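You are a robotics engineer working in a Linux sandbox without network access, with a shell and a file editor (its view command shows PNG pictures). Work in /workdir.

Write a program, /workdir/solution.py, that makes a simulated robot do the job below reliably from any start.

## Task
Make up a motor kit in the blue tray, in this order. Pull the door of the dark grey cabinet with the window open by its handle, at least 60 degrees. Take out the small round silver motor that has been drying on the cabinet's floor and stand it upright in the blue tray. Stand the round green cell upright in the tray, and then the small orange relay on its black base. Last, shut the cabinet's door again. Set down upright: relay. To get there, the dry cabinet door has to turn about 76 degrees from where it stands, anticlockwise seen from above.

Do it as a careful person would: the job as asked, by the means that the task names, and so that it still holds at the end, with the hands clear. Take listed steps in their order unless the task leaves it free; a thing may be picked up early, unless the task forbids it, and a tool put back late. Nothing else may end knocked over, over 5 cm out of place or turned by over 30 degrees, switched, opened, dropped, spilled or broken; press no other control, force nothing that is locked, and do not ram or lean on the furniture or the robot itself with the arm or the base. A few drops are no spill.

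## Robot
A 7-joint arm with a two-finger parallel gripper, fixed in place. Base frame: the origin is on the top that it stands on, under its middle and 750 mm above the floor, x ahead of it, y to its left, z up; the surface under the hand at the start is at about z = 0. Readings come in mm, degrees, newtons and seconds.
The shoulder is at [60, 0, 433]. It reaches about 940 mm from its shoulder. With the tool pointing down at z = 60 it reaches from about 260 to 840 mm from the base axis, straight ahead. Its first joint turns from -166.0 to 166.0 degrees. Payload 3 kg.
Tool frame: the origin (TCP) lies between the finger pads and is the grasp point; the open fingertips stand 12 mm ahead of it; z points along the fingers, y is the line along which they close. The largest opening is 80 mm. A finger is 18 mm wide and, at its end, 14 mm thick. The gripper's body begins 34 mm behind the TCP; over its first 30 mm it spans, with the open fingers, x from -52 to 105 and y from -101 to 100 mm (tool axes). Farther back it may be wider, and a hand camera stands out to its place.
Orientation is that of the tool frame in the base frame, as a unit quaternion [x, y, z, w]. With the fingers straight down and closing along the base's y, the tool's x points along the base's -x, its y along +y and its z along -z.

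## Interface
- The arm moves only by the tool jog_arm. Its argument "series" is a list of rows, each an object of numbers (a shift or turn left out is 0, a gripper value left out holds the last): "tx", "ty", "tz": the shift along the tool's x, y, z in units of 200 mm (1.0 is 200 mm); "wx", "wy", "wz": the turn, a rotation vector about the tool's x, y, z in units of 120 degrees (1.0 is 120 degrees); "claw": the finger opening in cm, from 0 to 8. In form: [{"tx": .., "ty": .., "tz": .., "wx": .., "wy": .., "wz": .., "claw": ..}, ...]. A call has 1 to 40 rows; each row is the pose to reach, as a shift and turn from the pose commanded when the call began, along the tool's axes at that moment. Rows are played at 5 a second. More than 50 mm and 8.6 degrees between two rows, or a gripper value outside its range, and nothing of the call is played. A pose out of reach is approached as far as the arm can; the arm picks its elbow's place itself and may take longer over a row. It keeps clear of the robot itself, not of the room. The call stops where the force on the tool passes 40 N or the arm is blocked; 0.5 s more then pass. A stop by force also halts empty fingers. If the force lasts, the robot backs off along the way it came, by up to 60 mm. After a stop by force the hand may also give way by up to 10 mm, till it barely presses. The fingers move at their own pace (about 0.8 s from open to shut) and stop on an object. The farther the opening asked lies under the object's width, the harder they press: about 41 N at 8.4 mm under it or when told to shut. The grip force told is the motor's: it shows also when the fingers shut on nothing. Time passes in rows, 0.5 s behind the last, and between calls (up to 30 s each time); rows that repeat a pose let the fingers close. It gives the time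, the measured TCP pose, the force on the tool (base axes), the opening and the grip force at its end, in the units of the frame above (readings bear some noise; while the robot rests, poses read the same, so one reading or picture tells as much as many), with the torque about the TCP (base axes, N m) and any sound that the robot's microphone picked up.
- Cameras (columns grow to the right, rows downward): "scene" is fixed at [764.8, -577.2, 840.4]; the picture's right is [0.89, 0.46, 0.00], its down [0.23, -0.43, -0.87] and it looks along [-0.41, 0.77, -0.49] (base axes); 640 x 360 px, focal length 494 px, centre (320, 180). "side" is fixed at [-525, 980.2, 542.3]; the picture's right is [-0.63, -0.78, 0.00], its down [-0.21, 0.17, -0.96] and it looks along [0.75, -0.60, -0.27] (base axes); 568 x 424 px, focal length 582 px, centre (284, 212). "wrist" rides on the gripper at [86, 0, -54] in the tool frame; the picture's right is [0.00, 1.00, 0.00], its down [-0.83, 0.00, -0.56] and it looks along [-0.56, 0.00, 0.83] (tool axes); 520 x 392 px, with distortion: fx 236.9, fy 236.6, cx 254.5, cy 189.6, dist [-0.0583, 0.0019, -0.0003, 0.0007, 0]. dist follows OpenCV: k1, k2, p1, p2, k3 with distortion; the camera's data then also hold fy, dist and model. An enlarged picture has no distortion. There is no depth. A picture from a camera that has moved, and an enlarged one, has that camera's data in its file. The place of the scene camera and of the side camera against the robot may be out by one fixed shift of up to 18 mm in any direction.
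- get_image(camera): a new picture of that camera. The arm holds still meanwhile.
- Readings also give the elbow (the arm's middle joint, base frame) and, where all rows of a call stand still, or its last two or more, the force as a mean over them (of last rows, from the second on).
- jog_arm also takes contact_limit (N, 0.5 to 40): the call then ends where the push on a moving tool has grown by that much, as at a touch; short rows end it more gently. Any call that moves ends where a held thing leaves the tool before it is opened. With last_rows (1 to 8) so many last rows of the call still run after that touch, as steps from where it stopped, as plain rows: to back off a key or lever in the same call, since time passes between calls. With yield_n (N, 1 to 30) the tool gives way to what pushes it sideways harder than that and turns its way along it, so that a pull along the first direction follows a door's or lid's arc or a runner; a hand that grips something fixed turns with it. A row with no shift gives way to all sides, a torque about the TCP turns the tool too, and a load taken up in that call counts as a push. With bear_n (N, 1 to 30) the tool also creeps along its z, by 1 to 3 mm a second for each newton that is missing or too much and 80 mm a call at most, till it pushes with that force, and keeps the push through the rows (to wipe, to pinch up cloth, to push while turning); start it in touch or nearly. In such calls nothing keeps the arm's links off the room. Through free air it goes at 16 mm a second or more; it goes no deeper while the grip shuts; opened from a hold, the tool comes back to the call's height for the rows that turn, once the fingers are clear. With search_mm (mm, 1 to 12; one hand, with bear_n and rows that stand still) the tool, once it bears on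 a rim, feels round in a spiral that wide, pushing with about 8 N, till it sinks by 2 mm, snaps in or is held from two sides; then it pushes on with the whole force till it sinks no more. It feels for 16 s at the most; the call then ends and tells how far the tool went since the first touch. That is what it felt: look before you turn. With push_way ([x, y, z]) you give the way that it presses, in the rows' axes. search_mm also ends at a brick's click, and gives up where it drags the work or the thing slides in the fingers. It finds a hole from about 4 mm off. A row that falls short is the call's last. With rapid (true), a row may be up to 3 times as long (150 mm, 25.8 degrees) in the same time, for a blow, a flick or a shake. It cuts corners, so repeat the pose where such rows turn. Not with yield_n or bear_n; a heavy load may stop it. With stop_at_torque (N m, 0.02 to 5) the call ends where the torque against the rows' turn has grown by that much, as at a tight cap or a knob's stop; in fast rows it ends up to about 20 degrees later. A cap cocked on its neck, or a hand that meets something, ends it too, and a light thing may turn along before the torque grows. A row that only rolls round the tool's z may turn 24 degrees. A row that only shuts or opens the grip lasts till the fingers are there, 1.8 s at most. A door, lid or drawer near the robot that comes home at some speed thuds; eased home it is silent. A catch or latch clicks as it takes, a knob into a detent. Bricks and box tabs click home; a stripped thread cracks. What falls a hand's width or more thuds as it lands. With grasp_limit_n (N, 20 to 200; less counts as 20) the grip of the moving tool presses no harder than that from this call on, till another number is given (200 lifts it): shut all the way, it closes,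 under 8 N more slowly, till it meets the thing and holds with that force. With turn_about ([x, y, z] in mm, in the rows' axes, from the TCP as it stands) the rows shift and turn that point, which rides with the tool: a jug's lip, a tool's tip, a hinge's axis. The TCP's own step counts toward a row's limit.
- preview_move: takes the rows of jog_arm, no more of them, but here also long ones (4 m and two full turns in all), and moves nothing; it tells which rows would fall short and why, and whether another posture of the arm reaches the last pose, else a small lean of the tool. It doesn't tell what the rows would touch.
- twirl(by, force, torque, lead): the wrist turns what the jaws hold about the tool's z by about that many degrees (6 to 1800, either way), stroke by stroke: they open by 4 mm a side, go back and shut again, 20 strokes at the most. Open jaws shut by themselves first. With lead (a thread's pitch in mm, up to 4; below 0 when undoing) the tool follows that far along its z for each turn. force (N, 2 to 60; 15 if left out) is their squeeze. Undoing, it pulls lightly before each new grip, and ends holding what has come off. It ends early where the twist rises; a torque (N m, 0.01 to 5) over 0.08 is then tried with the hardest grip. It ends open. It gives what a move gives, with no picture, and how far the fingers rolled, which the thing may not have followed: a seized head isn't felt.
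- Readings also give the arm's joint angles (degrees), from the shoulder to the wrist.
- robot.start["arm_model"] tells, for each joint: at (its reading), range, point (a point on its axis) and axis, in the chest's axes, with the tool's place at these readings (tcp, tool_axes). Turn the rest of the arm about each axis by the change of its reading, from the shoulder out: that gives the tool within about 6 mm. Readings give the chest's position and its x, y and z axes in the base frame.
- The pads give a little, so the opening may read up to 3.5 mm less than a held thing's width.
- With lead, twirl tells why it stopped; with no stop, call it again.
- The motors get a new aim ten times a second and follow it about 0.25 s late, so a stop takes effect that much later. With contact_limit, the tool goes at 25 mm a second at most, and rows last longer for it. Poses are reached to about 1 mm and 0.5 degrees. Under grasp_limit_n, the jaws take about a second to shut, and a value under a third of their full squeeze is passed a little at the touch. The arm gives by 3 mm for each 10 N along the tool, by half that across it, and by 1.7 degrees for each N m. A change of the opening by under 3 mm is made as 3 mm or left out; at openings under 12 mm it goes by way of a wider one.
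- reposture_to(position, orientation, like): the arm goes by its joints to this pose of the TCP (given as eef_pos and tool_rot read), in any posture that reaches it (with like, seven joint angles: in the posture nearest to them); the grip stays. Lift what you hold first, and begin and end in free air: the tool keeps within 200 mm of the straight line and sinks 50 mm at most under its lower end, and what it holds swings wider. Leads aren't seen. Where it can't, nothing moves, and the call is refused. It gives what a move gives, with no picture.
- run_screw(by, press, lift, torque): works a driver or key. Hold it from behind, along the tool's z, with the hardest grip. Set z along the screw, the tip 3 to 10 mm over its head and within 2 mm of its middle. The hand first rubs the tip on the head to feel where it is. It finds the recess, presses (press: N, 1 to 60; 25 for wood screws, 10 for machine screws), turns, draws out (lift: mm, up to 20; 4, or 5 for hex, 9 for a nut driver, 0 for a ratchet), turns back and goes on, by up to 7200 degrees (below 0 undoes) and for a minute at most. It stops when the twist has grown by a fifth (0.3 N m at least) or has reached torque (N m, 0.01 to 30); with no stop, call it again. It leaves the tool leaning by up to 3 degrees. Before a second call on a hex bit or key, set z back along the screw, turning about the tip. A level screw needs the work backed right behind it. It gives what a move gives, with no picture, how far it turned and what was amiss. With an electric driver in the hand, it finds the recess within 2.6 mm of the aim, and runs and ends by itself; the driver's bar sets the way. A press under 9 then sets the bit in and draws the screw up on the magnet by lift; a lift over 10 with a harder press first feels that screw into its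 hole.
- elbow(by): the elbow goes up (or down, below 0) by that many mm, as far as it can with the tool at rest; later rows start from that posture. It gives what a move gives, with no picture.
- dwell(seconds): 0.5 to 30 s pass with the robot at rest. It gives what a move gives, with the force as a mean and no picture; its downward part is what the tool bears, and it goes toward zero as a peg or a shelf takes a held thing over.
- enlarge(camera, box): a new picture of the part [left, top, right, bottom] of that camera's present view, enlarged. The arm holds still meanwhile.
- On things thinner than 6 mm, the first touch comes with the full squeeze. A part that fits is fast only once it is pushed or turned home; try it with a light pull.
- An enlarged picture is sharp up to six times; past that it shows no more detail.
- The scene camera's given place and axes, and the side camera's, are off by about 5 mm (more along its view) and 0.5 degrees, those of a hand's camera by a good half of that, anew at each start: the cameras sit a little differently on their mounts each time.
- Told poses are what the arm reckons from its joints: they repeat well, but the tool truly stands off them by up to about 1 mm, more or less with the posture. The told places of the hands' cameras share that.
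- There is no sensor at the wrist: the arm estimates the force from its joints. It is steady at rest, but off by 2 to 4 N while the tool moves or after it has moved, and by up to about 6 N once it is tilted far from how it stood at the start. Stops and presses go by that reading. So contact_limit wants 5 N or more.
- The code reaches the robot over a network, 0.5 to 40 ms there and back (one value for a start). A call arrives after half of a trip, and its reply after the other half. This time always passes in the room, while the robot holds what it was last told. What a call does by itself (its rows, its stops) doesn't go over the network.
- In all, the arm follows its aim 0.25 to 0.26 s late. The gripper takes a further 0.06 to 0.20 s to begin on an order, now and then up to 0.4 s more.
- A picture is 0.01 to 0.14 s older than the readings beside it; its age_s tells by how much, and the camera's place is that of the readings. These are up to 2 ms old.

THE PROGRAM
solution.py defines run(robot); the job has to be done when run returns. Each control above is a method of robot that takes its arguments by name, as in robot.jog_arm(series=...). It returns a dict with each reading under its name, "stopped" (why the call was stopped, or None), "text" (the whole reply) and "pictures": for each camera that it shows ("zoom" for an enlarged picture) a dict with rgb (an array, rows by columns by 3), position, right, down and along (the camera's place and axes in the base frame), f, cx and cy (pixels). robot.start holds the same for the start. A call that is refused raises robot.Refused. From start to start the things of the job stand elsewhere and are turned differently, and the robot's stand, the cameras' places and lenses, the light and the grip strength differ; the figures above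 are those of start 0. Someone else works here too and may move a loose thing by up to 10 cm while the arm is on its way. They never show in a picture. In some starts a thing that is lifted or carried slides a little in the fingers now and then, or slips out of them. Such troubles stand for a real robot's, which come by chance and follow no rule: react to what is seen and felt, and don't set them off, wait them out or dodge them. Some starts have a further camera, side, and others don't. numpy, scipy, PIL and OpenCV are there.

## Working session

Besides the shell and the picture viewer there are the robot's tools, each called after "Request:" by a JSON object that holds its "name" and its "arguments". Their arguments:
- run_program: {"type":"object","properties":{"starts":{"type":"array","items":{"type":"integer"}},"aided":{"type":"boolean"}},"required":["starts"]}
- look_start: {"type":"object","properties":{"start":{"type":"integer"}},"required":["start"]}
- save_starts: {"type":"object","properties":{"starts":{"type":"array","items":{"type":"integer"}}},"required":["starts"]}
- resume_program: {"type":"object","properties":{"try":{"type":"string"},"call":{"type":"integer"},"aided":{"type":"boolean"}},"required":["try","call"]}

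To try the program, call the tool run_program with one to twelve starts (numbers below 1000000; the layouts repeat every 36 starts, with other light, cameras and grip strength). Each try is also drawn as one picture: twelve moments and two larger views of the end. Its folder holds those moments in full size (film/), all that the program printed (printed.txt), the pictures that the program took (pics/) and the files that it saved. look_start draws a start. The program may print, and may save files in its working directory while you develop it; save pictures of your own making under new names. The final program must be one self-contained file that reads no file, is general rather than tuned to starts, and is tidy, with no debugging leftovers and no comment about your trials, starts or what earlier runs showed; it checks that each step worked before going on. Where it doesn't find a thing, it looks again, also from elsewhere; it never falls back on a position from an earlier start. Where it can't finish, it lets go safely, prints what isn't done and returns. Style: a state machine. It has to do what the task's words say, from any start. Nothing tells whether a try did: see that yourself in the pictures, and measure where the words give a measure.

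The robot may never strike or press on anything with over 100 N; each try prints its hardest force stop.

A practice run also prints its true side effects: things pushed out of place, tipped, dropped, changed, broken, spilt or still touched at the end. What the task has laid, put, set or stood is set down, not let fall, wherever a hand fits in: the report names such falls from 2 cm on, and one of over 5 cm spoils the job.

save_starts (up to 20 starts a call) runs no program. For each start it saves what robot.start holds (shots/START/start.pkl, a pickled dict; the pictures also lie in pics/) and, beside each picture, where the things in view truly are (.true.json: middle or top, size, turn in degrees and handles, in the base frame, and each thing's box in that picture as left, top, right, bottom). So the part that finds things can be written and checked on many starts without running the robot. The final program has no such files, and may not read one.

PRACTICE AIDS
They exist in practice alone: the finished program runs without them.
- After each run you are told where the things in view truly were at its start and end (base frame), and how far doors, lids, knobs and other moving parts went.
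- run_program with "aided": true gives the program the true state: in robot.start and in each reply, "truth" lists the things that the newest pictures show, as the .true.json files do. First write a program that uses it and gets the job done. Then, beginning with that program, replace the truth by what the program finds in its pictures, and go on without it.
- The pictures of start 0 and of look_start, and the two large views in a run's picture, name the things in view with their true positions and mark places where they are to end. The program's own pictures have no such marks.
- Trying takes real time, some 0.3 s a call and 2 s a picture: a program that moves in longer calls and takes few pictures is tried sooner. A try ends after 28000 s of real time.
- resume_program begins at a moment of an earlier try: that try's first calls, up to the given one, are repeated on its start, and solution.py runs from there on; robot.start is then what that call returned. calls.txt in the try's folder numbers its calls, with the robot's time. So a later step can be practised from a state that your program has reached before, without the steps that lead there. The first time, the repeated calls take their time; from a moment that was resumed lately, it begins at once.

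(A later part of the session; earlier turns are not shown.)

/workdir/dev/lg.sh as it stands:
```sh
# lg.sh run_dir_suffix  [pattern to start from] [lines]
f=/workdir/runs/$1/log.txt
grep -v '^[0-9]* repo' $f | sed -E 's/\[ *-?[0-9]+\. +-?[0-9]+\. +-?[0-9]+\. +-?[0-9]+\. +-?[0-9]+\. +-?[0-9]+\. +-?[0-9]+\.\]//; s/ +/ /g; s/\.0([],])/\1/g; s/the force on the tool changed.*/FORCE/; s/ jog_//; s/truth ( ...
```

Request:
{"name": "run_program", "arguments": {"starts": [3,5,6,7,8,10,11,12,13,14,64,38], "aided": true}}

```text
start 3: the program ran to its end; ended at 313 s after 134 calls; force stops 0; side effects: none; picture: runs/017_start3/film.png
truly, at the start (base frame, mm): dry cabinet door middle [539.0, 480.0, 250.0], turned to 0.0 degrees (shut 0.0, open 92.0); damp motor middle [537.0, 538.0, 125.0], turned -135.0 degrees; blue board tray top [281.0, 245.0, 3.0], turned 129.0 degrees; cell with a tab middle [440.0, 310.0, 25.0], turned -36.0 degrees; open relay middle [242.0, 375.0, 13.0], turned 157.0 degrees; hot air wand middle [654.0, 18.0, 225.0], turned -135.0 degrees; blue board tray middle [281.0, 245.0, 15.0], turned 129.0 degrees; power resistor middle [378.0, 152.0, 5.0], turned -139.0 degrees; salvage board middle [453.0, 226.0, 7.0], turned -135.0 degrees; test jig clamp lid middle [342.0, 12.0, 55.0], turned to -0.0 degrees (shut 0.0, open 100.0); amplifier board middle [530.0, 304.0, 7.0], turned -135.0 degrees; washed board middle [523.0, 156.0, 1.0], turned -135.0 degrees; test jig middle [346.0, 7.0, 20.0], turned -135.0 degrees; hot air station heat knob middle [605.0, 70.0, 60.0], turned to 0.0 degrees (shut 0.0, open 120.0)
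truly, at the end (base frame, mm): dry cabinet door middle [539.0, 480.0, 250.0], turned to 0.0 degrees (shut 0.0, open 92.0); damp motor middle [310.0, 207.0, 28.0], turned -177.0 degrees; blue board tray top [282.0, 245.0, 3.0], turned 129.0 degrees; cell with a tab middle [253.0, 280.0, 28.0], turned -56.0 degrees; open relay middle [281.0, 244.0, 16.0], turned 144.0 degrees; blue board tray middle [282.0, 245.0, 15.0], turned 129.0 degrees; power resistor middle [378.0, 152.0, 5.0], turned -139.0 degrees; salvage board middle [453.0, 226.0, 7.0], turned -135.0 degrees; test jig clamp lid middle [342.0, 12.0, 55.0], turned to -0.0 degrees (shut 0.0, open 100.0); amplifier board middle [530.0, 304.0, 7.0], turned -135.0 degrees; test jig middle [346.0, 7.0, 20.0], turned -135.0 degrees; washed board middle [523.0, 156.0, 1.0], turned -135.0 degrees; sleeved cell pack middle [608.0, 241.0, 10.0], turned -135.0 degrees; dry cabinet power switch middle [444.0, 579.0, 45.0], turned to -7.0 degrees (shut -7.0, open 7.0); hot air station heat knob middle [605.0, 70.0, 60.0], turned to 0.0 degrees (shut 0.0, open 120.0); power supply power switch middle [474.0, -68.0, 40.0], turned to -7.0 degrees (shut -7.0, open 7.0)
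truly, parts that move: dry cabinet door turns from 0 (shut) to 92 (open) degrees: 0 at the start, 0 to 76.1 on the way, 0 at the end; test jig clamp lid turns from 0 (shut) to 100 (open) degrees: -0 at the start, -0 to -0 on the way, -0 at the end; hot air station heat knob turns from 0 (shut) to 120 (open) degrees: 0 at the start, 0 to 0 on the way, 0 at the end; dry cabinet power switch turns from -7 (shut) to 7 (open) degrees: -7 at the start, -7 to -7 on the way, -7 at the end; hot air station power switch turns from -7 (shut) to 7 (open) degrees: -7 at the start, -7 to -7 on the way, -7 at the end; power supply power switch turns from -7 (shut) to 7 (open) degrees: -7 at the start, -7 to -7 on the way, -7 at the end; soldering station heat knob turns from 0 (shut) to 120 (open) degrees: 0 at the start, 0 to 0 on the way, 0 at the end; soldering station power switch turns from -7 (shut) to 7 (open) degrees: -7 at the start, -7 to -7 on the way, -7 at the end
pick: the motor is no longer where it was
The kit stands in the tray and the door is shut.

start 5: the program ran to its end; ended at 303 s after 129 calls; force stops 0; side effects: none; picture: runs/017_start5/film.png
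truly, at the start (base frame, mm): dry cabinet door middle [671.0, -42.0, 250.0], turned to 0.0 degrees (shut 0.0, open 92.0); damp motor middle [710.0, 0.0, 125.0], turned 180.0 degrees; blue board tray top [537.0, 79.0, 3.0], turned 55.0 degrees; cell with a tab middle [623.0, -101.0, 25.0], turned -112.0 degrees; open relay middle [276.0, 100.0, 13.0], turned 79.0 degrees
truly, at the end (base frame, mm): dry cabinet door middle [671.0, -42.0, 250.0], turned to 0.0 degrees (shut 0.0, open 92.0); damp motor middle [526.0, 114.0, 28.0], turned 136.0 degrees; blue board tray top [537.0, 79.0, 3.0], turned 55.0 degrees; cell with a tab middle [484.0, 59.0, 28.0], turned -108.0 degrees; open relay middle [545.0, 44.0, 16.0], turned 131.0 degrees; blue board tray middle [537.0, 79.0, 15.0], turned 55.0 degrees; dry cabinet power switch middle [673.0, 95.0, 45.0], turned to -7.0 degrees (shut -7.0, open 7.0); amplifier board middle [540.0, -160.0, 7.0], turned 180.0 degrees; salvage board middle [430.0, -160.0, 7.0], turned 180.0 degrees; dry cabinet middle [820.0, -45.0, 200.0], turned -90.0 degrees; power resistor middle [325.0, -160.0, 5.0], turned 176.0 degrees; circuit board middle [850.0, 25.0, 285.0], turned -90.0 degrees; sleeved cell pack middle [550.0, -260.0, 10.0], turned 180.0 degrees; washed board middle [430.0, -260.0, 1.0], turned 180.0 degrees
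truly, parts that move: dry cabinet door turns from 0 (shut) to 92 (open) degrees: 0 at the start, 0 to 75.8 on the way, 0 at the end; dry cabinet power switch turns from -7 (shut) to 7 (open) degrees: -7 at the start, -7 to -7 on the way, -7 at the end; hot air station heat knob turns from 0 (shut) to 120 (open) degrees: 0 at the start, 0 to 0 on the way, 0 at the end; test jig clamp lid turns from 0 (shut) to 100 (open) degrees: -0 at the start, -0 to -0 on the way, -0 at the end; hot air station power switch turns from -7 (shut) to 7 (open) degrees: -7 at the start, -7 to -7 on the way, -7 at the end; soldering station power switch turns from -7 (shut) to 7 (open) degrees: -7 at the start, -7 to -7 on the way, -7 at the end; soldering station heat knob turns from 0 (shut) to 120 (open) degrees: 0 at the start, 0 to 0 on the way, 0 at the end
The kit stands in the tray and the door is shut.

start 6: the program ran to its end; ended at 297 s after 125 calls; force stops 0; side effects: none; picture: runs/017_start6/film.png
truly, at the start (base frame, mm): dry cabinet door middle [504.0, 445.0, 250.0], turned to 0.0 degrees (shut 0.0, open 92.0); damp motor middle [502.0, 502.0, 125.0], turned -135.0 degrees; blue board tray top [345.0, 413.0, 3.0], turned 47.0 degrees; cell with a tab middle [127.0, 296.0, 25.0], turned -12.0 degrees; open relay middle [469.0, 357.0, 13.0], turned 80.0 degrees; wire spool middle [689.0, 513.0, 307.0], turned -45.0 degrees; hot air wand middle [619.0, -18.0, 225.0], turned -135.0 degrees; circuit board middle [583.0, 619.0, 285.0], turned -45.0 degrees
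truly, at the end (base frame, mm): dry cabinet door middle [504.0, 445.0, 250.0], turned to 0.0 degrees (shut 0.0, open 92.0); damp motor middle [325.0, 396.0, 28.0], turned -178.0 degrees; blue board tray top [345.0, 413.0, 3.0], turned 47.0 degrees; cell with a tab middle [323.0, 435.0, 28.0], turned -21.0 degrees; open relay middle [385.0, 410.0, 16.0], turned 153.0 degrees; blue board tray middle [345.0, 413.0, 15.0], turned 47.0 degrees; dry cabinet power switch middle [409.0, 543.0, 45.0], turned to -7.0 degrees (shut -7.0, open 7.0); amplifier board middle [495.0, 269.0, 7.0], turned -135.0 degrees; dry cabinet middle [612.0, 548.0, 200.0], turned -45.0 degrees; circuit board middle [583.0, 619.0, 285.0], turned -45.0 degrees; salvage board middle [417.0, 191.0, 7.0], turned -135.0 degrees; wire spool middle [689.0, 513.0, 307.0], turned -45.0 degrees; power resistor middle [342.0, 117.0, 5.0], turned -139.0 degrees; sleeved cell pack middle [573.0, 205.0, 10.0], turned -135.0 degrees; washed board middle [488.0, 120.0, 1.0], turned -135.0 degrees
truly, parts that move: dry cabinet door turns from 0 (shut) to 92 (open) degrees: 0 at the start, 0 to 76 on the way, 0 at the end; dry cabinet power switch turns from -7 (shut) to 7 (open) degrees: -7 at the start, -7 to -7 on the way, -7 at the end; hot air station heat knob turns from 0 (shut) to 120 (open) degrees: 0 at the start, 0 to 0 on the way, 0 at the end; test jig clamp lid turns from 0 (shut) to 100 (open) degrees: -0 at the start, -0 to -0 on the way, -0 at the end; power supply power switch turns from -7 (shut) to 7 (open) degrees: -7 at the start, -7 to -7 on the way, -7 at the end; power supply voltage knob turns from 0 (shut) to 180 (open) degrees: 0 at the start, 0 to 0 on the way, 0 at the end; hot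 air station power switch turns from -7 (shut) to 7 (open) degrees: -7 at the start, -7 to -7 on the way, -7 at the end; soldering station heat knob turns from 0 (shut) to 120 (open) degrees: 0 at the start, 0 to 0 on the way, 0 at the end
The kit stands in the tray and the door is shut.

start 7: the program ran to its end; ended at 284 s after 119 calls; force stops 0; side effects: none; picture: runs/017_start7/film.png
truly, at the start (base frame, mm): dry cabinet door middle [504.0, 445.0, 250.0], turned to 0.0 degrees (shut 0.0, open 92.0); damp motor middle [502.0, 502.0, 125.0], turned -135.0 degrees; blue board tray top [392.0, 418.0, 3.0], turned -142.0 degrees; cell with a tab middle [194.0, 331.0, 25.0], turned 17.0 degrees; open relay middle [260.0, 286.0, 13.0], turned -37.0 degrees; hot air wand middle [619.0, -18.0, 225.0], turned -135.0 degrees; wire spool middle [689.0, 513.0, 307.0], turned -45.0 degrees; soldering iron middle [802.0, 164.0, 223.0], turned -135.0 degrees
truly, at the end (base frame, mm): dry cabinet door middle [504.0, 445.0, 250.0], turned to 0.0 degrees (shut 0.0, open 92.0); damp motor middle [372.0, 405.0, 28.0], turned 172.0 degrees; blue board tray top [392.0, 418.0, 3.0], turned -142.0 degrees; cell with a tab middle [392.0, 380.0, 28.0], turned 13.0 degrees; open relay middle [410.0, 431.0, 16.0], turned -127.0 degrees; blue board tray middle [392.0, 418.0, 15.0], turned -142.0 degrees; dry cabinet power switch middle [409.0, 543.0, 45.0], turned to -7.0 degrees (shut -7.0, open 7.0); amplifier board middle [495.0, 269.0, 7.0], turned -135.0 degrees; salvage board middle [417.0, 191.0, 7.0], turned -135.0 degrees; dry cabinet middle [612.0, 548.0, 200.0], turned -45.0 degrees; sleeved cell pack middle [573.0, 205.0, 10.0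], turned -135.0 degrees; power resistor middle [342.0, 117.0, 5.0], turned -139.0 degrees; washed board middle [488.0, 120.0, 1.0], turned -135.0 degrees; wire spool middle [689.0, 513.0, 307.0], turned -45.0 degrees; hot air station power switch middle [629.0, 88.0, 40.0], turned to -7.0 degrees (shut -7.0, open 7.0); hot air station heat knob middle [569.0, 34.0, 60.0], turned to 0.0 degrees (shut 0.0, open 120.0)
truly, parts that move: dry cabinet door turns from 0 (shut) to 92 (open) degrees: 0 at the start, 0 to 76 on the way, 0 at the end; dry cabinet power switch turns from -7 (shut) to 7 (open) degrees: -7 at the start, -7 to -7 on the way, -7 at the end; hot air station heat knob turns from 0 (shut) to 120 (open) degrees: 0 at the start, 0 to 0 on the way, 0 at the end; test jig clamp lid turns from 0 (shut) to 100 (open) degrees: -0 at the start, -0 to -0 on the way, -0 at the end; power supply power switch turns from -7 (shut) to 7 (open) degrees: -7 at the start, -7 to -7 on the way, -7 at the end; power supply voltage knob turns from 0 (shut) to 180 (open) degrees: 0 at the start, 0 to 0 on the way, 0 at the end; hot air station power switch turns from -7 (shut) to 7 (open) degrees: -7 at the start, -7 to -7 on the way, -7 at the end; soldering station heat knob turns from 0 (shut) to 120 (open) degrees: 0 at the start, 0 to 0 on the way, 0 at the end
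The kit stands in the tray and the door is shut.

start 8: the program ran to its end; ended at 820 s after 433 calls; force stops 0; side effects: tab cell tipped; tab cell on the floor; tab cell was dropped, not set down; picture: runs/017_start8/film.png
truly, at the start (base frame, mm): dry cabinet door middle [671.0, -42.0, 250.0], turned to 0.0 degrees (shut 0.0, open 92.0); damp motor middle [710.0, 0.0, 125.0], turned -180.0 degrees; blue board tray top [531.0, -14.0, 3.0], turned -14.0 degrees; cell with a tab middle [266.0, 119.0, 25.0], turned 3.0 degrees; open relay middle [620.0, 137.0, 13.0], turned -27.0 degrees; hot air wand middle [425.0, -450.0, 225.0], turned -180.0 degrees; hot air wand lead middle [364.0, -467.0, 119.0]; soldering iron middle [683.0, -452.0, 223.0], turned -180.0 degrees; hot air station heat knob middle [427.0, -378.0, 60.0], turned to 0.0 degrees (shut 0.0, open 120.0); hot air station middle [455.0, -470.0, 100.0], turned -180.0 degrees
truly, at the end (base frame, mm): dry cabinet door middle [494.0, -179.0, 250.0], turned to 76.1 degrees (shut 0.0, open 92.0); damp motor middle [553.0, -17.0, 28.0], turned 98.0 degrees; blue board tray top [531.0, -14.0, 3.0], turned -14.0 degrees; cell with a tab middle [374.0, 136.0, -737.0], turned 27.0 degrees; open relay middle [620.0, 137.0, 13.0], turned -27.0 degrees; drum choke middle [-250.0, -260.0, 16.0], turned 180.0 degrees; unsorted capacitor middle [-190.0, -260.0, 15.0], turned 180.0 degrees; green pass tray middle [-280.0, -160.0, 15.0], turned 180.0 degrees; red meter probe middle [-152.0, -451.0, 170.0], turned -180.0 degrees; bottle fuse middle [-80.0, -260.0, 26.0], turned -180.0 degrees; red meter probe lead middle [-203.0, -460.0, 88.0]; sensor board middle [-400.0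, -220.0, 1.0], turned 180.0 degrees; night light module middle [-90.0, -150.0, 4.0], turned -180.0 degrees; bench meter range knob middle [-51.0, -378.0, 45.0], turned to 0.0 degrees (shut 0.0, open 120.0); stub cell middle [-20.0, -260.0, 25.0], turned 180.0 degrees; beacon module middle [-10.0, -150.0, 4.0], turned -180.0 degrees
truly, parts that move: dry cabinet door turns from 0 (shut) to 92 (open) degrees: 0 at the start, 0 to 76.1 on the way, 76.1 at the end; hot air station heat knob turns from 0 (shut) to 120 (open) degrees: 0 at the start, 0 to 0 on the way, 0 at the end; dry cabinet power switch turns from -7 (shut) to 7 (open) degrees: -7 at the start, -7 to -7 on the way, -7 at the end; test jig clamp lid turns from 0 (shut) to 100 (open) degrees: -0 at the start, -0 to -0 on the way, -0 at the end; hot air station power switch turns from -7 (shut) to 7 (open) degrees: -7 at the start, -7 to -7 on the way, -7 at the end; power supply power switch turns from -7 (shut) to 7 (open) degrees: -7 at the start, -7 to -7 on the way, -7 at the end; power supply voltage knob turns from 0 (shut) to 180 (open) degrees: 0 at the start, 0 to 0 on the way, 0 at the end; soldering station heat knob turns from 0 (shut) to 120 (open) degrees: 0 at the start, 0 to 0 on the way, 0 at the end
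carry: what the jaws held has slipped
locate: the cell is not in sight
locate: the cell is not in sight
locate: the cell is not in sight
locate: the cell is not in sight
Not done: the cell does not stand in the tray; the relay does not stand in the tray; the door is not shut.

start 10: the program ran to its end; ended at 284 s after 119 calls; force stops 0; side effects: none; picture: runs/017_start10/film.png
truly, at the start (base frame, mm): dry cabinet door middle [504.0, 445.0, 250.0], turned to 0.0 degrees (shut 0.0, open 92.0); damp motor middle [502.0, 502.0, 125.0], turned -135.0 degrees; blue board tray top [347.0, 424.0, 3.0], turned 60.0 degrees; cell with a tab middle [314.0, 192.0, 25.0], turned 93.0 degrees; open relay middle [243.0, 267.0, 13.0], turned 67.0 degrees; hot air wand middle [619.0, -18.0, 225.0], turned -135.0 degrees; wire spool middle [689.0, 513.0, 307.0], turned -45.0 degrees; soldering iron middle [803.0, 163.0, 223.0], turned -135.0 degrees
truly, at the end (base frame, mm): dry cabinet door middle [504.0, 445.0, 250.0], turned to 0.0 degrees (shut 0.0, open 92.0); damp motor middle [361.0, 441.0, 28.0], turned 175.0 degrees; blue board tray top [347.0, 424.0, 3.0], turned 60.0 degrees; cell with a tab middle [323.0, 438.0, 28.0], turned 148.0 degrees; open relay middle [324.0, 383.0, 16.0], turned 76.0 degrees; blue board tray middle [347.0, 424.0, 15.0], turned 60.0 degrees; dry cabinet power switch middle [409.0, 543.0, 45.0], turned to -7.0 degrees (shut -7.0, open 7.0); amplifier board middle [495.0, 269.0, 7.0], turned -135.0 degrees; salvage board middle [417.0, 191.0, 7.0], turned -135.0 degrees; dry cabinet middle [612.0, 548.0, 200.0], turned -45.0 degrees; sleeved cell pack middle [573.0, 205.0, 10.0], turned -135.0 degrees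; washed board middle [488.0, 120.0, 1.0], turned -135.0 degrees; test jig clamp lid middle [306.0, -23.0, 55.0], turned to -0.0 degrees (shut 0.0, open 100.0)
truly, parts that move: dry cabinet door turns from 0 (shut) to 92 (open) degrees: 0 at the start, 0 to 76.1 on the way, 0 at the end; hot air station heat knob turns from 0 (shut) to 120 (open) degrees: 0 at the start, 0 to 0 on the way, 0 at the end; hot air station power switch turns from -7 (shut) to 7 (open) degrees: -7 at the start, -7 to -7 on the way, -7 at the end; dry cabinet power switch turns from -7 (shut) to 7 (open) degrees: -7 at the start, -7 to -7 on the way, -7 at the end; test jig clamp lid turns from 0 (shut) to 100 (open) degrees: -0 at the start, -0 to -0 on the way, -0 at the end; power supply power switch turns from -7 (shut) to 7 (open) degrees: -7 at the start, -7 to -7 on the way, -7 at the end; power supply voltage knob turns from 0 (shut) to 180 (open) degrees: 0 at the start, 0 to 0 on the way, 0 at the end; soldering station heat knob turns from 0 (shut) to 120 (open) degrees: 0 at the start, 0 to 0 on the way, 0 at the end
The kit stands in the tray and the door is shut.

start 11: the program ran to its end; ended at 284 s after 123 calls; force stops 0; side effects: none; picture: runs/017_start11/film.png
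truly, at the start (base frame, mm): dry cabinet door middle [721.0, -42.0, 250.0], turned to 0.0 degrees (shut 0.0, open 92.0); damp motor middle [760.0, 0.0, 125.0], turned -180.0 degrees; blue board tray top [610.0, 58.0, 3.0], turned -22.0 degrees; cell with a tab middle [459.0, 34.0, 25.0], turned -109.0 degrees; open relay middle [265.0, 122.0, 13.0], turned -170.0 degrees; circuit board middle [900.0, 25.0, 285.0], turned -90.0 degrees; wire spool middle [900.0, -125.0, 307.0], turned -90.0 degrees; blue board tray middle [610.0, 58.0, 15.0], turned -22.0 degrees; dry cabinet power switch middle [723.0, 95.0, 45.0], turned to -7.0 degrees (shut -7.0, open 7.0); dry cabinet middle [870.0, -45.0, 200.0], turned -90.0 degrees; amplifier board middle [590.0, -160.0, 7.0], turned 180.0 degrees
truly, at the end (base frame, mm): dry cabinet door middle [721.0, -42.0, 250.0], turned to 0.0 degrees (shut 0.0, open 92.0); damp motor middle [569.0, 78.0, 28.0], turned 148.0 degrees; blue board tray top [610.0, 58.0, 3.0], turned -22.0 degrees; cell with a tab middle [579.0, 37.0, 28.0], turned 174.0 degrees; open relay middle [631.0, 48.0, 16.0], turned -158.0 degrees; blue board tray middle [610.0, 58.0, 15.0], turned -22.0 degrees; dry cabinet power switch middle [723.0, 95.0, 45.0], turned to -7.0 degrees (shut -7.0, open 7.0); amplifier board middle [590.0, -160.0, 7.0], turned 180.0 degrees; salvage board middle [480.0, -160.0, 7.0], turned 180.0 degrees; dry cabinet middle [870.0, -45.0, 200.0], turned -90.0 degrees; circuit board middle [900.0, 25.0, 285.0], turned -90.0 degrees; power resistor middle [375.0, -160.0, 5.0], turned 176.0 degrees; sleeved cell pack middle [600.0, -260.0, 10.0], turned 180.0 degrees; washed board middle [480.0, -260.0, 1.0], turned 180.0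 degrees; wire spool middle [900.0, -125.0, 307.0], turned -90.0 degrees
truly, parts that move: dry cabinet door turns from 0 (shut) to 92 (open) degrees: 0 at the start, 0 to 75.9 on the way, 0 at the end; dry cabinet power switch turns from -7 (shut) to 7 (open) degrees: -7 at the start, -7 to -7 on the way, -7 at the end; hot air station heat knob turns from 0 (shut) to 120 (open) degrees: 0 at the start, 0 to 0 on the way, 0 at the end; test jig clamp lid turns from 0 (shut) to 100 (open) degrees: -0 at the start, -0 to -0 on the way, -0 at the end; hot air station power switch turns from -7 (shut) to 7 (open) degrees: -7 at the start, -7 to -7 on the way, -7 at the end; power supply power switch turns from -7 (shut) to 7 (open) degrees: -7 at the start, -7 to -7 on the way, -7 at the end; power supply voltage knob turns from 0 (shut) to 180 (open) degrees: 0 at the start, 0 to 0 on the way, 0 at the end; soldering station heat knob turns from 0 (shut) to 120 (open) degrees: 0 at the start, 0 to 0 on the way, 0 at the end
The kit stands in the tray and the door is shut.

start 12: the program ran to its end; ended at 316 s after 131 calls; force stops 0; side effects: none; picture: runs/017_start12/film.png
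truly, at the start (base frame, mm): dry cabinet door middle [515.0, -575.0, 250.0], turned to 0.0 degrees (shut 0.0, open 92.0); damp motor middle [573.0, -573.0, 125.0], turned 135.0 degrees; blue board tray top [508.0, -406.0, 3.0], turned -113.0 degrees; cell with a tab middle [407.0, -527.0, 25.0], turned 42.0 degrees; open relay middle [260.0, -142.0, 13.0], turned -49.0 degrees
truly, at the end (base frame, mm): dry cabinet door middle [515.0, -575.0, 250.0], turned to 0.0 degrees (shut 0.0, open 92.0); damp motor middle [495.0, -428.0, 28.0], turned 162.0 degrees; blue board tray top [508.0, -406.0, 3.0], turned -113.0 degrees; cell with a tab middle [489.0, -374.0, 28.0], turned 105.0 degrees; open relay middle [544.0, -397.0, 16.0], turned -8.0 degrees; blue board tray middle [508.0, -406.0, 15.0], turned -113.0 degrees; dry cabinet power switch middle [614.0, -480.0, 45.0], turned to -7.0 degrees (shut -7.0, open 7.0); amplifier board middle [339.0, -566.0, 7.0], turned 135.0 degrees; salvage board middle [262.0, -488.0, 7.0], turned 135.0 degrees; dry cabinet middle [619.0, -682.0, 200.0], turned -135.0 degrees; power resistor middle [187.0, -413.0, 5.0], turned 131.0 degrees; sleeved cell pack middle [276.0, -643.0, 10.0], turned 135.0 degrees; washed board middle [191.0, -559.0, 1.0], turned 135.0 degrees; wire spool middle [583.0, -760.0, 307.0], turned -135.0 degrees
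truly, parts that move: dry cabinet door turns from 0 (shut) to 92 (open) degrees: 0 at the start, 0 to 76.5 on the way, 0 at the end; dry cabinet power switch turns from -7 (shut) to 7 (open) degrees: -7 at the start, -7 to -7 on the way, -7 at the end; test jig clamp lid turns from 0 (shut) to 100 (open) degrees: -0 at the start, -0 to -0 on the way, -0 at the end; hot air station power switch turns from -7 (shut) to 7 (open) degrees: -7 at the start, -7 to -7 on the way, -7 at the end; hot air station heat knob turns from 0 (shut) to 120 (open) degrees: 0 at the start, 0 to 0 on the way, 0 at the end; power supply power switch turns from -7 (shut) to 7 (open) degrees: -7 at the start, -7 to -7 on the way, -7 at the end; power supply voltage knob turns from 0 (shut) to 180 (open) degrees: 0 at the start, 0 to 0 on the way, 0 at the end; soldering station heat knob turns from 0 (shut) to 120 (open) degrees: 0 at the start, 0 to 0 on the way, 0 at the end
The kit stands in the tray and the door is shut.

start 13: the program ran to its end; ended at 324 s after 136 calls; force stops 0; side effects: none; picture: runs/017_start13/film.png
truly, at the start (base frame, mm): dry cabinet door middle [515.0, -575.0, 250.0], turned to 0.0 degrees (shut 0.0, open 92.0); damp motor middle [573.0, -573.0, 125.0], turned 135.0 degrees; blue board tray top [514.0, -411.0, 3.0], turned -28.0 degrees; cell with a tab middle [235.0, -204.0, 25.0], turned -108.0 degrees; open relay middle [429.0, -251.0, 13.0], turned -176.0 degrees
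truly, at the end (base frame, mm): dry cabinet door middle [515.0, -575.0, 250.0], turned to 0.0 degrees (shut 0.0, open 92.0); damp motor middle [537.0, -422.0, 28.0], turned 88.0 degrees; blue board tray top [514.0, -411.0, 3.0], turned -28.0 degrees; cell with a tab middle [480.0, -428.0, 28.0], turned -106.0 degrees; open relay middle [508.0, -376.0, 16.0], turned -104.0 degrees; blue board tray middle [514.0, -411.0, 15.0], turned -28.0 degrees; dry cabinet power switch middle [614.0, -480.0, 45.0], turned to -7.0 degrees (shut -7.0, open 7.0); amplifier board middle [339.0, -566.0, 7.0], turned 135.0 degrees; salvage board middle [262.0, -488.0, 7.0], turned 135.0 degrees; dry cabinet middle [619.0, -682.0, 200.0], turned -135.0 degrees; circuit board middle [689.0, -654.0, 285.0], turned -135.0 degrees; sleeved cell pack middle [276.0, -643.0, 10.0], turned 135.0 degrees; wire spool middle [583.0, -760.0, 307.0], turned -135.0 degrees
truly, parts that move: dry cabinet door turns from 0 (shut) to 92 (open) degrees: 0 at the start, 0 to 76.1 on the way, 0 at the end; dry cabinet power switch turns from -7 (shut) to 7 (open) degrees: -7 at the start, -7 to -7 on the way, -7 at the end; hot air station heat knob turns from 0 (shut) to 120 (open) degrees: 0 at the start, 0 to 0 on the way, 0 at the end; test jig clamp lid turns from 0 (shut) to 100 (open) degrees: -0 at the start, -0 to -0 on the way, -0 at the end; hot air station power switch turns from -7 (shut) to 7 (open) degrees: -7 at the start, -7 to -7 on the way, -7 at the end; power supply power switch turns from -7 (shut) to 7 (open) degrees: -7 at the start, -7 to -7 on the way, -7 at the end; power supply voltage knob turns from 0 (shut) to 180 (open) degrees: 0 at the start, 0 to 0 on the way, 0 at the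 end; soldering station power switch turns from -7 (shut) to 7 (open) degrees: -7 at the start, -7 to -7 on the way, -7 at the end
pick: what the jaws held has slipped
The kit stands in the tray and the door is shut.

start 14: the program ran to its end; ended at 287 s after 121 calls; force stops 0; side effects: none; picture: runs/017_start14/film.png
truly, at the start (base frame, mm): dry cabinet door middle [771.0, -42.0, 250.0], turned to 0.0 degrees (shut 0.0, open 92.0); damp motor middle [810.0, 0.0, 125.0], turned -180.0 degrees; blue board tray top [662.0, 37.0, 3.0], turned -89.0 degrees; cell with a tab middle [315.0, 48.0, 25.0], turned -28.0 degrees; open relay middle [406.0, 125.0, 13.0], turned 92.0 degrees; hot air wand middle [525.0, -450.0, 225.0], turned -180.0 degrees; test jig clamp lid middle [300.0, -233.0, 55.0], turned to -0.0 degrees (shut 0.0, open 100.0); test jig middle [300.0, -240.0, 20.0], turned 180.0 degrees; power resistor middle [425.0, -160.0, 5.0], turned 176.0 degrees; hot air wand lead middle [464.0, -467.0, 119.0]
truly, at the end (base frame, mm): dry cabinet door middle [771.0, -42.0, 250.0], turned to 0.0 degrees (shut 0.0, open 92.0); damp motor middle [667.0, 57.0, 28.0], turned 142.0 degrees; blue board tray top [662.0, 37.0, 3.0], turned -89.0 degrees; cell with a tab middle [630.0, 60.0, 28.0], turned 10.0 degrees; open relay middle [664.0, 12.0, 16.0], turned 122.0 degrees; blue board tray middle [662.0, 37.0, 15.0], turned -89.0 degrees; dry cabinet power switch middle [773.0, 95.0, 45.0], turned to -7.0 degrees (shut -7.0, open 7.0); amplifier board middle [640.0, -160.0, 7.0], turned 180.0 degrees; salvage board middle [530.0, -160.0, 7.0], turned 180.0 degrees; dry cabinet middle [920.0, -45.0, 200.0], turned -90.0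 degrees; sleeved cell pack middle [650.0, -260.0, 10.0], turned 180.0 degrees; power resistor middle [425.0, -160.0, 5.0], turned 176.0 degrees; washed board middle [530.0, -260.0, 1.0], turned 180.0 degrees; hot air station power switch middle [607.0, -383.0, 40.0], turned to -7.0 degrees (shut -7.0, open 7.0); hot air station heat knob middle [527.0, -378.0, 60.0], turned to 0.0 degrees (shut 0.0, open 120.0); brass wool pot middle [940.0, -270.0, 17.0], turned 180.0 degrees
truly, parts that move: dry cabinet door turns from 0 (shut) to 92 (open) degrees: 0 at the start, 0 to 75.7 on the way, 0 at the end; test jig clamp lid turns from 0 (shut) to 100 (open) degrees: -0 at the start, -0 to -0 on the way, -0 at the end; dry cabinet power switch turns from -7 (shut) to 7 (open) degrees: -7 at the start, -7 to -7 on the way, -7 at the end; hot air station heat knob turns from 0 (shut) to 120 (open) degrees: 0 at the start, 0 to 0 on the way, 0 at the end; power supply power switch turns from -7 (shut) to 7 (open) degrees: -7 at the start, -7 to -7 on the way, -7 at the end; power supply voltage knob turns from 0 (shut) to 180 (open) degrees: 0 at the start, 0 to 0 on the way, 0 at the end; hot air station power switch turns from -7 (shut) to 7 (open) degrees: -7 at the start, -7 to -7 on the way, -7 at the end; soldering station heat knob turns from 0 (shut) to 120 (open) degrees: 0 at the start, 0 to 0 on the way, 0 at the end
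The kit stands in the tray and the door is shut.

start 64: the program ran to its end; ended at 320 s after 130 calls; force stops 0; side effects: none; picture: runs/017_start64/film.png
truly, at the start (base frame, mm): dry cabinet door middle [539.0, 480.0, 250.0], turned to 0.0 degrees (shut 0.0, open 92.0); damp motor middle [537.0, 538.0, 125.0], turned -135.0 degrees; blue board tray top [430.0, 482.0, 3.0], turned -52.0 degrees; cell with a tab middle [242.0, 126.0, 25.0], turned 130.0 degrees; open relay middle [368.0, 273.0, 13.0], turned -98.0 degrees
truly, at the end (base frame, mm): dry cabinet door middle [539.0, 480.0, 250.0], turned to 0.0 degrees (shut 0.0, open 92.0); damp motor middle [448.0, 468.0, 28.0], turned -172.0 degrees; blue board tray top [430.0, 483.0, 3.0], turned -52.0 degrees; cell with a tab middle [442.0, 520.0, 28.0], turned -148.0 degrees; open relay middle [393.0, 483.0, 16.0], turned 24.0 degrees; blue board tray middle [430.0, 483.0, 15.0], turned -52.0 degrees; dry cabinet power switch middle [444.0, 579.0, 45.0], turned to -7.0 degrees (shut -7.0, open 7.0); amplifier board middle [530.0, 304.0, 7.0], turned -135.0 degrees; dry cabinet middle [647.0, 583.0, 200.0], turned -45.0 degrees; salvage board middle [453.0, 226.0, 7.0], turned -135.0 degrees; circuit board middle [619.0, 654.0, 285.0], turned -45.0 degrees; sleeved cell pack middle [608.0, 241.0, 10.0], turned -135.0 degrees; wire spool middle [725.0, 548.0, 307.0], turned -45.0 degrees; power resistor middle [378.0, 152.0, 5.0], turned -139.0 degrees; washed board middle [523.0, 156.0, 1.0], turned -135.0 degrees; brass wool pot middle [820.0, 439.0, 17.0], turned -135.0 degrees
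truly, parts that move: dry cabinet door turns from 0 (shut) to 92 (open) degrees: 0 at the start, 0 to 76.2 on the way, 0 at the end; dry cabinet power switch turns from -7 (shut) to 7 (open) degrees: -7 at the start, -7 to -7 on the way, -7 at the end; hot air station heat knob turns from 0 (shut) to 120 (open) degrees: 0 at the start, 0 to 0 on the way, 0 at the end; test jig clamp lid turns from 0 (shut) to 100 (open) degrees: -0 at the start, -0 to -0 on the way, -0 at the end; soldering station power switch turns from -7 (shut) to 7 (open) degrees: -7 at the start, -7 to -7 on the way, -7 at the end; power supply power switch turns from -7 (shut) to 7 (open) degrees: -7 at the start, -7 to -7 on the way, -7 at the end; hot air station power switch turns from -7 (shut) to 7 (open) degrees: -7 at the start, -7 to -7 on the way, -7 at the end
pick: the arm did not get along its way (the arm was blocked (arm near the robot's body); the commanded pose is now the measured one)
The kit stands in the tray and the door is shut.

start 38: the program ran to its end; ended at 290 s after 125 calls; force stops 0; side effects: none; picture: runs/017_start38/film.png
truly, at the start (base frame, mm): dry cabinet door middle [504.0, 445.0, 250.0], turned to 0.0 degrees (shut 0.0, open 92.0); damp motor middle [502.0, 502.0, 125.0], turned -135.0 degrees; blue board tray top [341.0, 468.0, 3.0], turned -56.0 degrees; cell with a tab middle [241.0, 268.0, 25.0], turned -18.0 degrees; open relay middle [472.0, 362.0, 13.0], turned -159.0 degrees; hot air wand middle [619.0, -18.0, 225.0], turned -135.0 degrees; hot air wand lead middle [587.0, -73.0, 119.0]; hot air station heat knob middle [569.0, 34.0, 60.0], turned to 0.0 degrees (shut 0.0, open 120.0); hot air station middle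 [654.0, -10.0, 100.0], turned -135.0 degrees; soldering iron middle [802.0, 164.0, 223.0], turned -135.0 degrees; power supply power switch middle [439.0, -103.0, 40.0], turned to -7.0 degrees (shut -7.0, open 7.0); hot air station power switch middle [629.0, 88.0, 40.0], turned to -7.0 degrees (shut -7.0, open 7.0); test jig clamp lid middle [306.0, -23.0, 55.0], turned to -0.0 degrees (shut 0.0, open 100.0); power supply voltage knob middle [388.0, -147.0, 52.0], turned to 0.0 degrees (shut 0.0, open 180.0); washed board middle [488.0, 120.0, 1.0], turned -135.0 degrees; power supply middle [456.0, -209.0, 65.0], turned -135.0 degrees
truly, at the end (base frame, mm): dry cabinet door middle [504.0, 445.0, 250.0], turned to 0.0 degrees (shut 0.0, open 92.0); damp motor middle [327.0, 484.0, 28.0], turned -161.0 degrees; blue board tray top [341.0, 468.0, 3.0], turned -56.0 degrees; cell with a tab middle [329.0, 435.0, 28.0], turned 131.0 degrees; open relay middle [379.0, 466.0, 16.0], turned -162.0 degrees; blue board tray middle [341.0, 468.0, 15.0], turned -56.0 degrees; dry cabinet power switch middle [409.0, 543.0, 45.0], turned to -7.0 degrees (shut -7.0, open 7.0); amplifier board middle [495.0, 269.0, 7.0], turned -135.0 degrees; dry cabinet middle [612.0, 548.0, 200.0], turned -45.0 degrees; salvage board middle [417.0, 191.0, 7.0], turned -135.0 degrees; circuit board middle [583.0, 619.0, 285.0], turned -45.0 degrees; power resistor middle [342.0, 117.0, 5.0], turned -139.0 degrees; sleeved cell pack middle [573.0, 205.0, 10.0], turned -135.0 degrees; washed board middle [488.0, 120.0, 1.0], turned -135.0 degrees
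truly, parts that move: dry cabinet door turns from 0 (shut) to 92 (open) degrees: 0 at the start, 0 to 76.2 on the way, 0 at the end; hot air station heat knob turns from 0 (shut) to 120 (open) degrees: 0 at the start, 0 to 0 on the way, 0 at the end; power supply power switch turns from -7 (shut) to 7 (open) degrees: -7 at the start, -7 to -7 on the way, -7 at the end; hot air station power switch turns from -7 (shut) to 7 (open) degrees: -7 at the start, -7 to -7 on the way, -7 at the end; test jig clamp lid turns from 0 (shut) to 100 (open) degrees: -0 at the start, -0 to -0 on the way, -0 at the end; power supply voltage knob turns from 0 (shut) to 180 (open) degrees: 0 at the start, 0 to 0 on the way, 0 at the end; dry cabinet power switch turns from -7 (shut) to 7 (open) degrees: -7 at the start, -7 to -7 on the way, -7 at the end; soldering station heat knob turns from 0 (shut) to 120 (open) degrees: 0 at the start, 0 to 0 on the way, 0 at the end
The kit stands in the tray and the door is shut.
```

```bash
cd /workdir; cat dev/lg2.sh; grep -n "STATE\|SETBACK\|truth" runs/017_start8/log.txt | head -50; echo; awk '/STATE pick cell/{f=1} f{print; n++} n>45{exit}' runs/017_start8/log.txt | cut -c1-170
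```

```text
# states, setbacks, truth and the best sighting only
sh /workdir/dev/lg.sh "$1" "$2" 100000 | grep -v '^[0-9]* [0-9].*w [0-9.]* [0-9.]* *$' | sed -E 's/(find_part [a-z]+ [^;]*;[^;]*);.*/\1/; s/ LYING/L/g; s/find_part/fp/; s/^[0-9]+ PIC/PIC/' | awk '/^PIC/{printf "%s",$0; next}{print}' | head -${3:-100} | cut -c1-140
1:STATE find_cabinet  
12:STATE find_door  
18:STATE survey  
52:STATE open_door  
70:STATE locate motor 
78:STATE pick motor 
85:   truth damp motor [709.0, 0.0, 125.0] yaw -179.0 tilt 1 [100.0, 149.0]
87:   truth damp motor [647.0, -1.0, 133.0] yaw -179.0 tilt 0 [108.0, 158.0]
88:STATE carry motor w27 [ 0.  0. 24.] lean 30
90:   truth damp motor [552.0, -17.0, 73.0] yaw 98.0 tilt 1 [49.0, 98.0]
92:STATE set_down motor w27 [ 0.  0. 24.] lean 30
94:   truth damp motor [553.0, -17.0, 28.0] yaw 98.0 tilt 1 [3.0, 52.0]
96:   truth damp motor [552.0, -17.0, 31.0] yaw 98.0 tilt 1 [6.0, 55.0]
98:   truth damp motor [553.0, -17.0, 28.0] yaw 98.0 tilt 1 [3.0, 52.0]
100:   truth damp motor [553.0, -17.0, 28.0] yaw 98.0 tilt 0 [3.0, 52.0]
102:STATE check_kit motor 
108:STATE locate cell 
120:STATE pick cell 
129:   truth cell with a tab [272.0, 120.0, 55.0] yaw 6.0 tilt 0 [30.0, 80.0]
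130:STATE carry cell w26 [ 0.  0. 31.] lean 20
132:   truth cell with a tab [370.0, 143.0, -727.0] yaw 18.0 tilt 70 [-751.0, -702.0]
133:SETBACK what the jaws held has slipped
134:STATE recover cell w26 [ 0.  0. 31.] lean 20
136:   truth cell with a tab [374.0, 136.0, -737.0] yaw 27.0 tilt 90 [-754.0, -720.0]
137:STATE locate cell 
229:SETBACK the cell is not in sight
230:STATE recover cell 
232:STATE locate cell 
345:SETBACK the cell is not in sight
346:STATE recover cell 
348:STATE locate cell 
456:SETBACK the cell is not in sight
457:STATE recover cell 
459:STATE locate cell 
566:SETBACK the cell is not in sight
567:STATE give_up cell 

STATE pick cell 
79 jog_ 192.9 [234.5 147.2 168.8] [ 92.  16. -20. 159. 138. -16. -26.] F [-2.2, -0.6, 0.1] w 50.4 0.1   
80 repo 198.8 [305.7 170.5 122.3] [ 84.  21. -28. 159.  98.   7. -28.] F [-1.0, -0.8, 0.3] w 50.4 0.0   dq 2.9
81 repo 200.5 [290.5 122.8  96.3] [ 78.  26. -38. 159.  57.  31. -26.] F [0.8, -0.8, -0.3] w 50.4 0.0   dq 2.4
82 PIC 16
   fit_part cell 0.57 [265.9 118.9   0. ] 0.0
83 jog_ 204.1 [265.9 119.   31.7] [ 68.  39. -22. 154.  78.  27. -41.] F [0.9, -1.6, -0.9] w 50.4 0.1   
84 jog_ 205.2 [265.9 118.9  31.7] [ 68.  39. -22. 154.  78.  27. -41.] F [0.9, -1.6, -0.7] w 25.8 43.3   
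85 jog_ 207.1 [272.8 119.8  76.8] [ 73.  29. -30. 159.  64.  28. -32.] F [-2.1, -0.9, -2.2] w 24.9 43.2   
   truth cell with a tab [272.0, 120.0, 55.0] yaw 6.0 tilt 0 [30.0, 80.0]
STATE carry cell w26 [ 0.  0. 31.] lean 20
86 jog_ 210.4 [340.1 207.8  79.9] [ 78.  34. -34. 144.  50.  37. -20.] F [-1.8, -1.9, -0.6] w 0.0 30.1 stopped in row 11: the held thing left the tool; the commanded pose
   truth cell with a tab [370.0, 143.0, -727.0] yaw 18.0 tilt 70 [-751.0, -702.0]
SETBACK what the jaws held has slipped
STATE recover cell w26 [ 0.  0. 31.] lean 20
87 jog_ 213.6 [359.4 214.4 135.8] [ 82.  26. -43. 145.  38.  42. -12.] F [-1.8, -0.4, -1.1] w 0.0 29.3   
   truth cell with a tab [374.0, 136.0, -737.0] yaw 27.0 tilt 90 [-754.0, -720.0]
STATE locate cell 
88 repo 215.4 [355.  216.7 259.6] [ 70.  -8. -35. 154.  -6.  45.   9.] F [-1.4, -1.0, -1.6] w 0.0 29.8   dq 1.8
89 PIC 17
   find_part cell 0.23 [295.4 167.4  13. ] 0.0 LYING90; 0.21 [447.3  21.1  27.8] 64.0 LYING108; 0.21 [495.5  53.8  16. ] 256.0 LYING90
90 repo 219.8 [351.3 216.4 209.5] [ 74.   1. -41. 156.  28.  37. -70.] F [-0.8, -0.5, 0.5] w 0.0 29.8   dq 6.1
91 repo 222.4 [362.5 171.  158.4] [  64.   11.  -32.  157.   61.   27. -148.] F [-0.8, 0.4, -1.6] w 0.0 29.4   dq 1.6
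92 PIC 18
   find_part cell 0.26 [266.7 149.9  13. ] 90.5 LYING90; 0.26 [266.7 200.6  13. ] 269.5 LYING90; 0.23 [347.  159.8  13. ] 0.0 LYING90
93 repo 225.0 [307.2 197.7 154.4] [  60.    8.  -20.  160.   18.   27. -173.] F [-0.7, -1.1, -0.2] w 0.0 29.9   dq 2.0
94 repo 226.7 [265.9 217.9 156.4] [  52.    6.   -4.  163.  -26.   28. -198.] F [-0.6, -1.8, -0.5] w 0.0 29.8   dq 0.5
95 PIC 19
96 PICZ 20
   find_part cell 0.21 [216.3 144.7  13. ] 0.0 LYING90; 0.19 [266.2 144.   13. ] 178.5 LYING90; 0.12 [220.6 199.1  13. ] 333.0 LYING90
97 repo 229.0 [414.7 159.7 156.5] [  33.   16.  -10.  146.   16.   37. -171.] F [-1.3, -2.3, -1.5] w 0.0 29.8   dq 4.0
98 PIC 21
99 PICZ 22
   find_part cell 0.35 [379.7 202.   13. ] 269.5 LYING90; 0.35 [379.7 151.9  13. ] 90.5 LYING90; 0.20 [393.4 164.9  13. ] 181.5 LYING90
100 repo 231.4 [431.2  68.8 278.9] [  30.   -9.  -18.  152.  -10.   48. -118.] F [-1.7, -2.2, -0.3] w 0.0 29.7   dq 2.4
101 repo 233.3 [407.8 -42.9 371.9] [ 21. -33. -21. 158. -33.  59. -67.] F [-0.9, -0.9, -0.8] w 0.0 29.7   dq 1.1
102 PIC 23
   find_part cell 0.26 [ 482.9 -114.3   13. ] 267.0 LYING90; 0.25 [577.4 -82.4  16. ] 74.5 LYING90; 0.22 [ 497.9 -139.    13. ] -2.5 LYING90
103 repo 242.4 [453.7 -24.  247.1] [ 31.  -4. -33. 154. -18.  36.  14.] F [-1.4, -0.8, -0.4] w 0.0 29.5   dq 0.3
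104 repo 245.0 [483.5 -96.6 157.1] [ 41.  25. -46. 150.  -2.  13.  93.] F [-2.4, -0.3, 0.2] w 0.0 29.0   dq 1.8
105 PIC 24
106 PICZ 25
   find_part cell 0.30 [ 485.1 -116.5   13. ] 269.5 LYING90; 0.27 [ 484.9 -166.7   13. ] 90.5 LYING90; 0.25 [ 498.5 -139.2   13. ] 0.0 LYING90
107 repo 246.8 [585.7 -54.  166.1] [ 25.  28. -28. 130.  22.  28.  86.] F [-1.6, -1.3, -2.1] w 0.0 29.7   dq 0.6
108 PIC 26
109 PICZ 27
```

View /workdir/runs/017_start8/film.png

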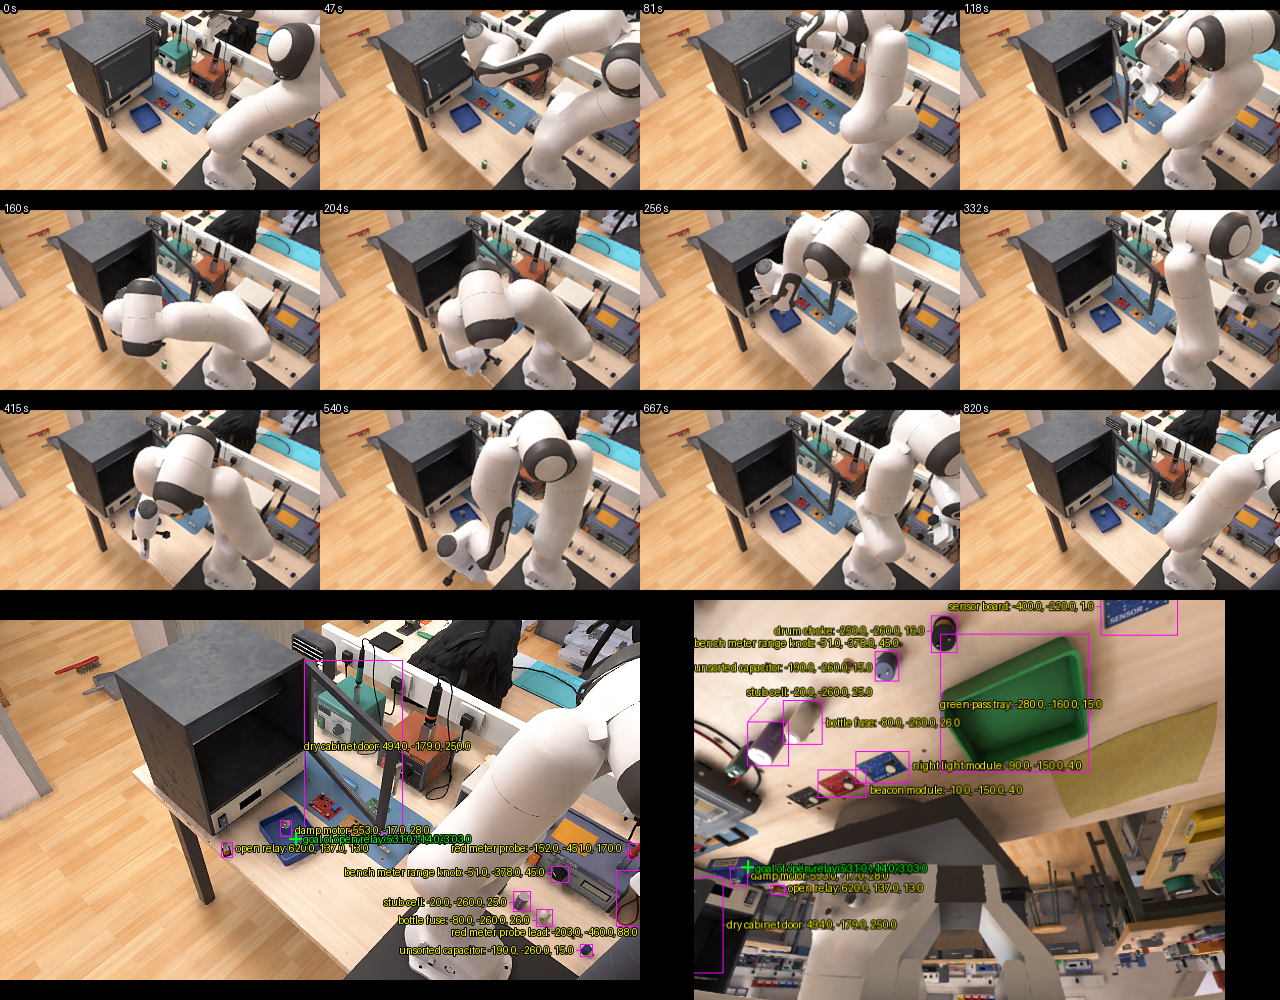

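```bash
cd /workdir; cat dev/k.py | head -40; cat dev/v.py | head -40; cat dev/pack.py; du -sh runs keep; df -h /workdir | tail -1
```

```text
exec(open('/workdir/dev/v.py').read())
def kept(pat='*'):
    out=[]
    for f in sorted(glob.glob('/workdir/keep/%s.pkl'%pat)):
        for i,x in enumerate(pickle.load(open(f,'rb'))):
            x['run']=f.split('/')[-1][:-4]; x['i']=i; x['pic']['rgb']=cv2.imdecode(x['pic']['rgb'],1); out.append(x)
            for k in ('position','right','down','along'): x['pic'][k]=np.array(x['pic'][k],float)
    return out
def roomof(x,without=None):
    r=x['room']; return Room(Frame(*r['cab']),r['door'],r['tray'] and Frame(*r['tray']),{p:Frame(*r['parts'][p.name]) for p in KIT if p.name in r['parts'] and p is not without})
def pic(x): return Picture(x['pic'],None if x['tag'].startswith('zoom') else 250,x['corr'])
def cand(x): return Frame(*x['cand'][1:])
def istrue(x,part,frame,tol=12): return np.linalg.norm(frame.to_base(part.middle)-x['truth'][NAMES[part.name]]['centre'])<tol
import sys,time; sys.path.insert(0,'/workdir/dev')
from data import *
exec(''.join(open(f'/workdir/src/{n}.py').read() for n in '00_head 10_arm 20_world 30_plan 35_moves 50_vision'.split()))
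cv2.setNumThreads(1)
NAMES={'motor':'damp motor','cell':'cell with a tab','relay':'open relay'}
def tframe(t): return Frame(np.array([*t['centre'][:2],t['foot_top_z'][0]],float),t['yaw'])
def overlay(pic,shape,frame,radius=None,px=200):
    radius=radius or np.linalg.norm(shape.size)*0.7; P=Patch(pic,frame.to_base(shape.middle),px//2,2*radius/px,[],[])
    f=cast(shape,frame,P.eye,P.rays)[1]; e=(f!=np.roll(f,1,0))|(f!=np.roll(f,1,1)); im=P.rgb[:,:,::-1].astype(np.uint8).copy(); im[e]=(255,0,255); return im

def truecab(D,x):
    o,R=hframe([y for y in D if y['run']==x['run'] and 'damp motor' in y['truth'] and 'dry cabinet door' in y['truth']][0]['truth']); return Frame(o,heading(R[:,0]))
_c={}
def corr(D,x):
    if x['run'] not in _c:
        s=[y for y in D if y['run']==x['run'] and y['tag'].startswith('survey')][0]; _c[x['run']]=camera_correction(Picture(s['pic']),s['last']['opening'])
    return _c[x['run']]
def trueroom(D,x):
    T=x['truth']; r=Room(truecab(D,x),T['dry cabinet door']['now'])
    if 'blue board tray' in T: r.tray=tframe(T['blue board tray'])
    for p in KIT:
        if NAMES[p.name] in T and T[NAMES[p.name]]['tilt']<5: r.parts[p]=tframe(T[NAMES[p.name]])
    return r
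# pack.py run-prefix : store the pictures compactly under keep/
import sys,glob,pickle,cv2,numpy as np
for f in glob.glob('/workdir/runs/%s*/data.pkl'%sys.argv[1]):
    d=pickle.load(open(f,'rb'))
    for x in d: x['pic']=dict(x['pic'],rgb=cv2.imencode('.jpg',np.asarray(x['pic']['rgb']),[cv2.IMWRITE_JPEG_QUALITY,97,cv2.IMWRITE_JPEG_SAMPLING_FACTOR,cv2.IMWRITE_JPEG_SAMPLING_FACTOR_444])[1])
    pickle.dump(d,open('/workdir/keep/%s.pkl'%f.split('/')[-2],'wb'))
1.5G	runs
64M	keep
/dev/vda        252G  3.0G   79G   4% /
```

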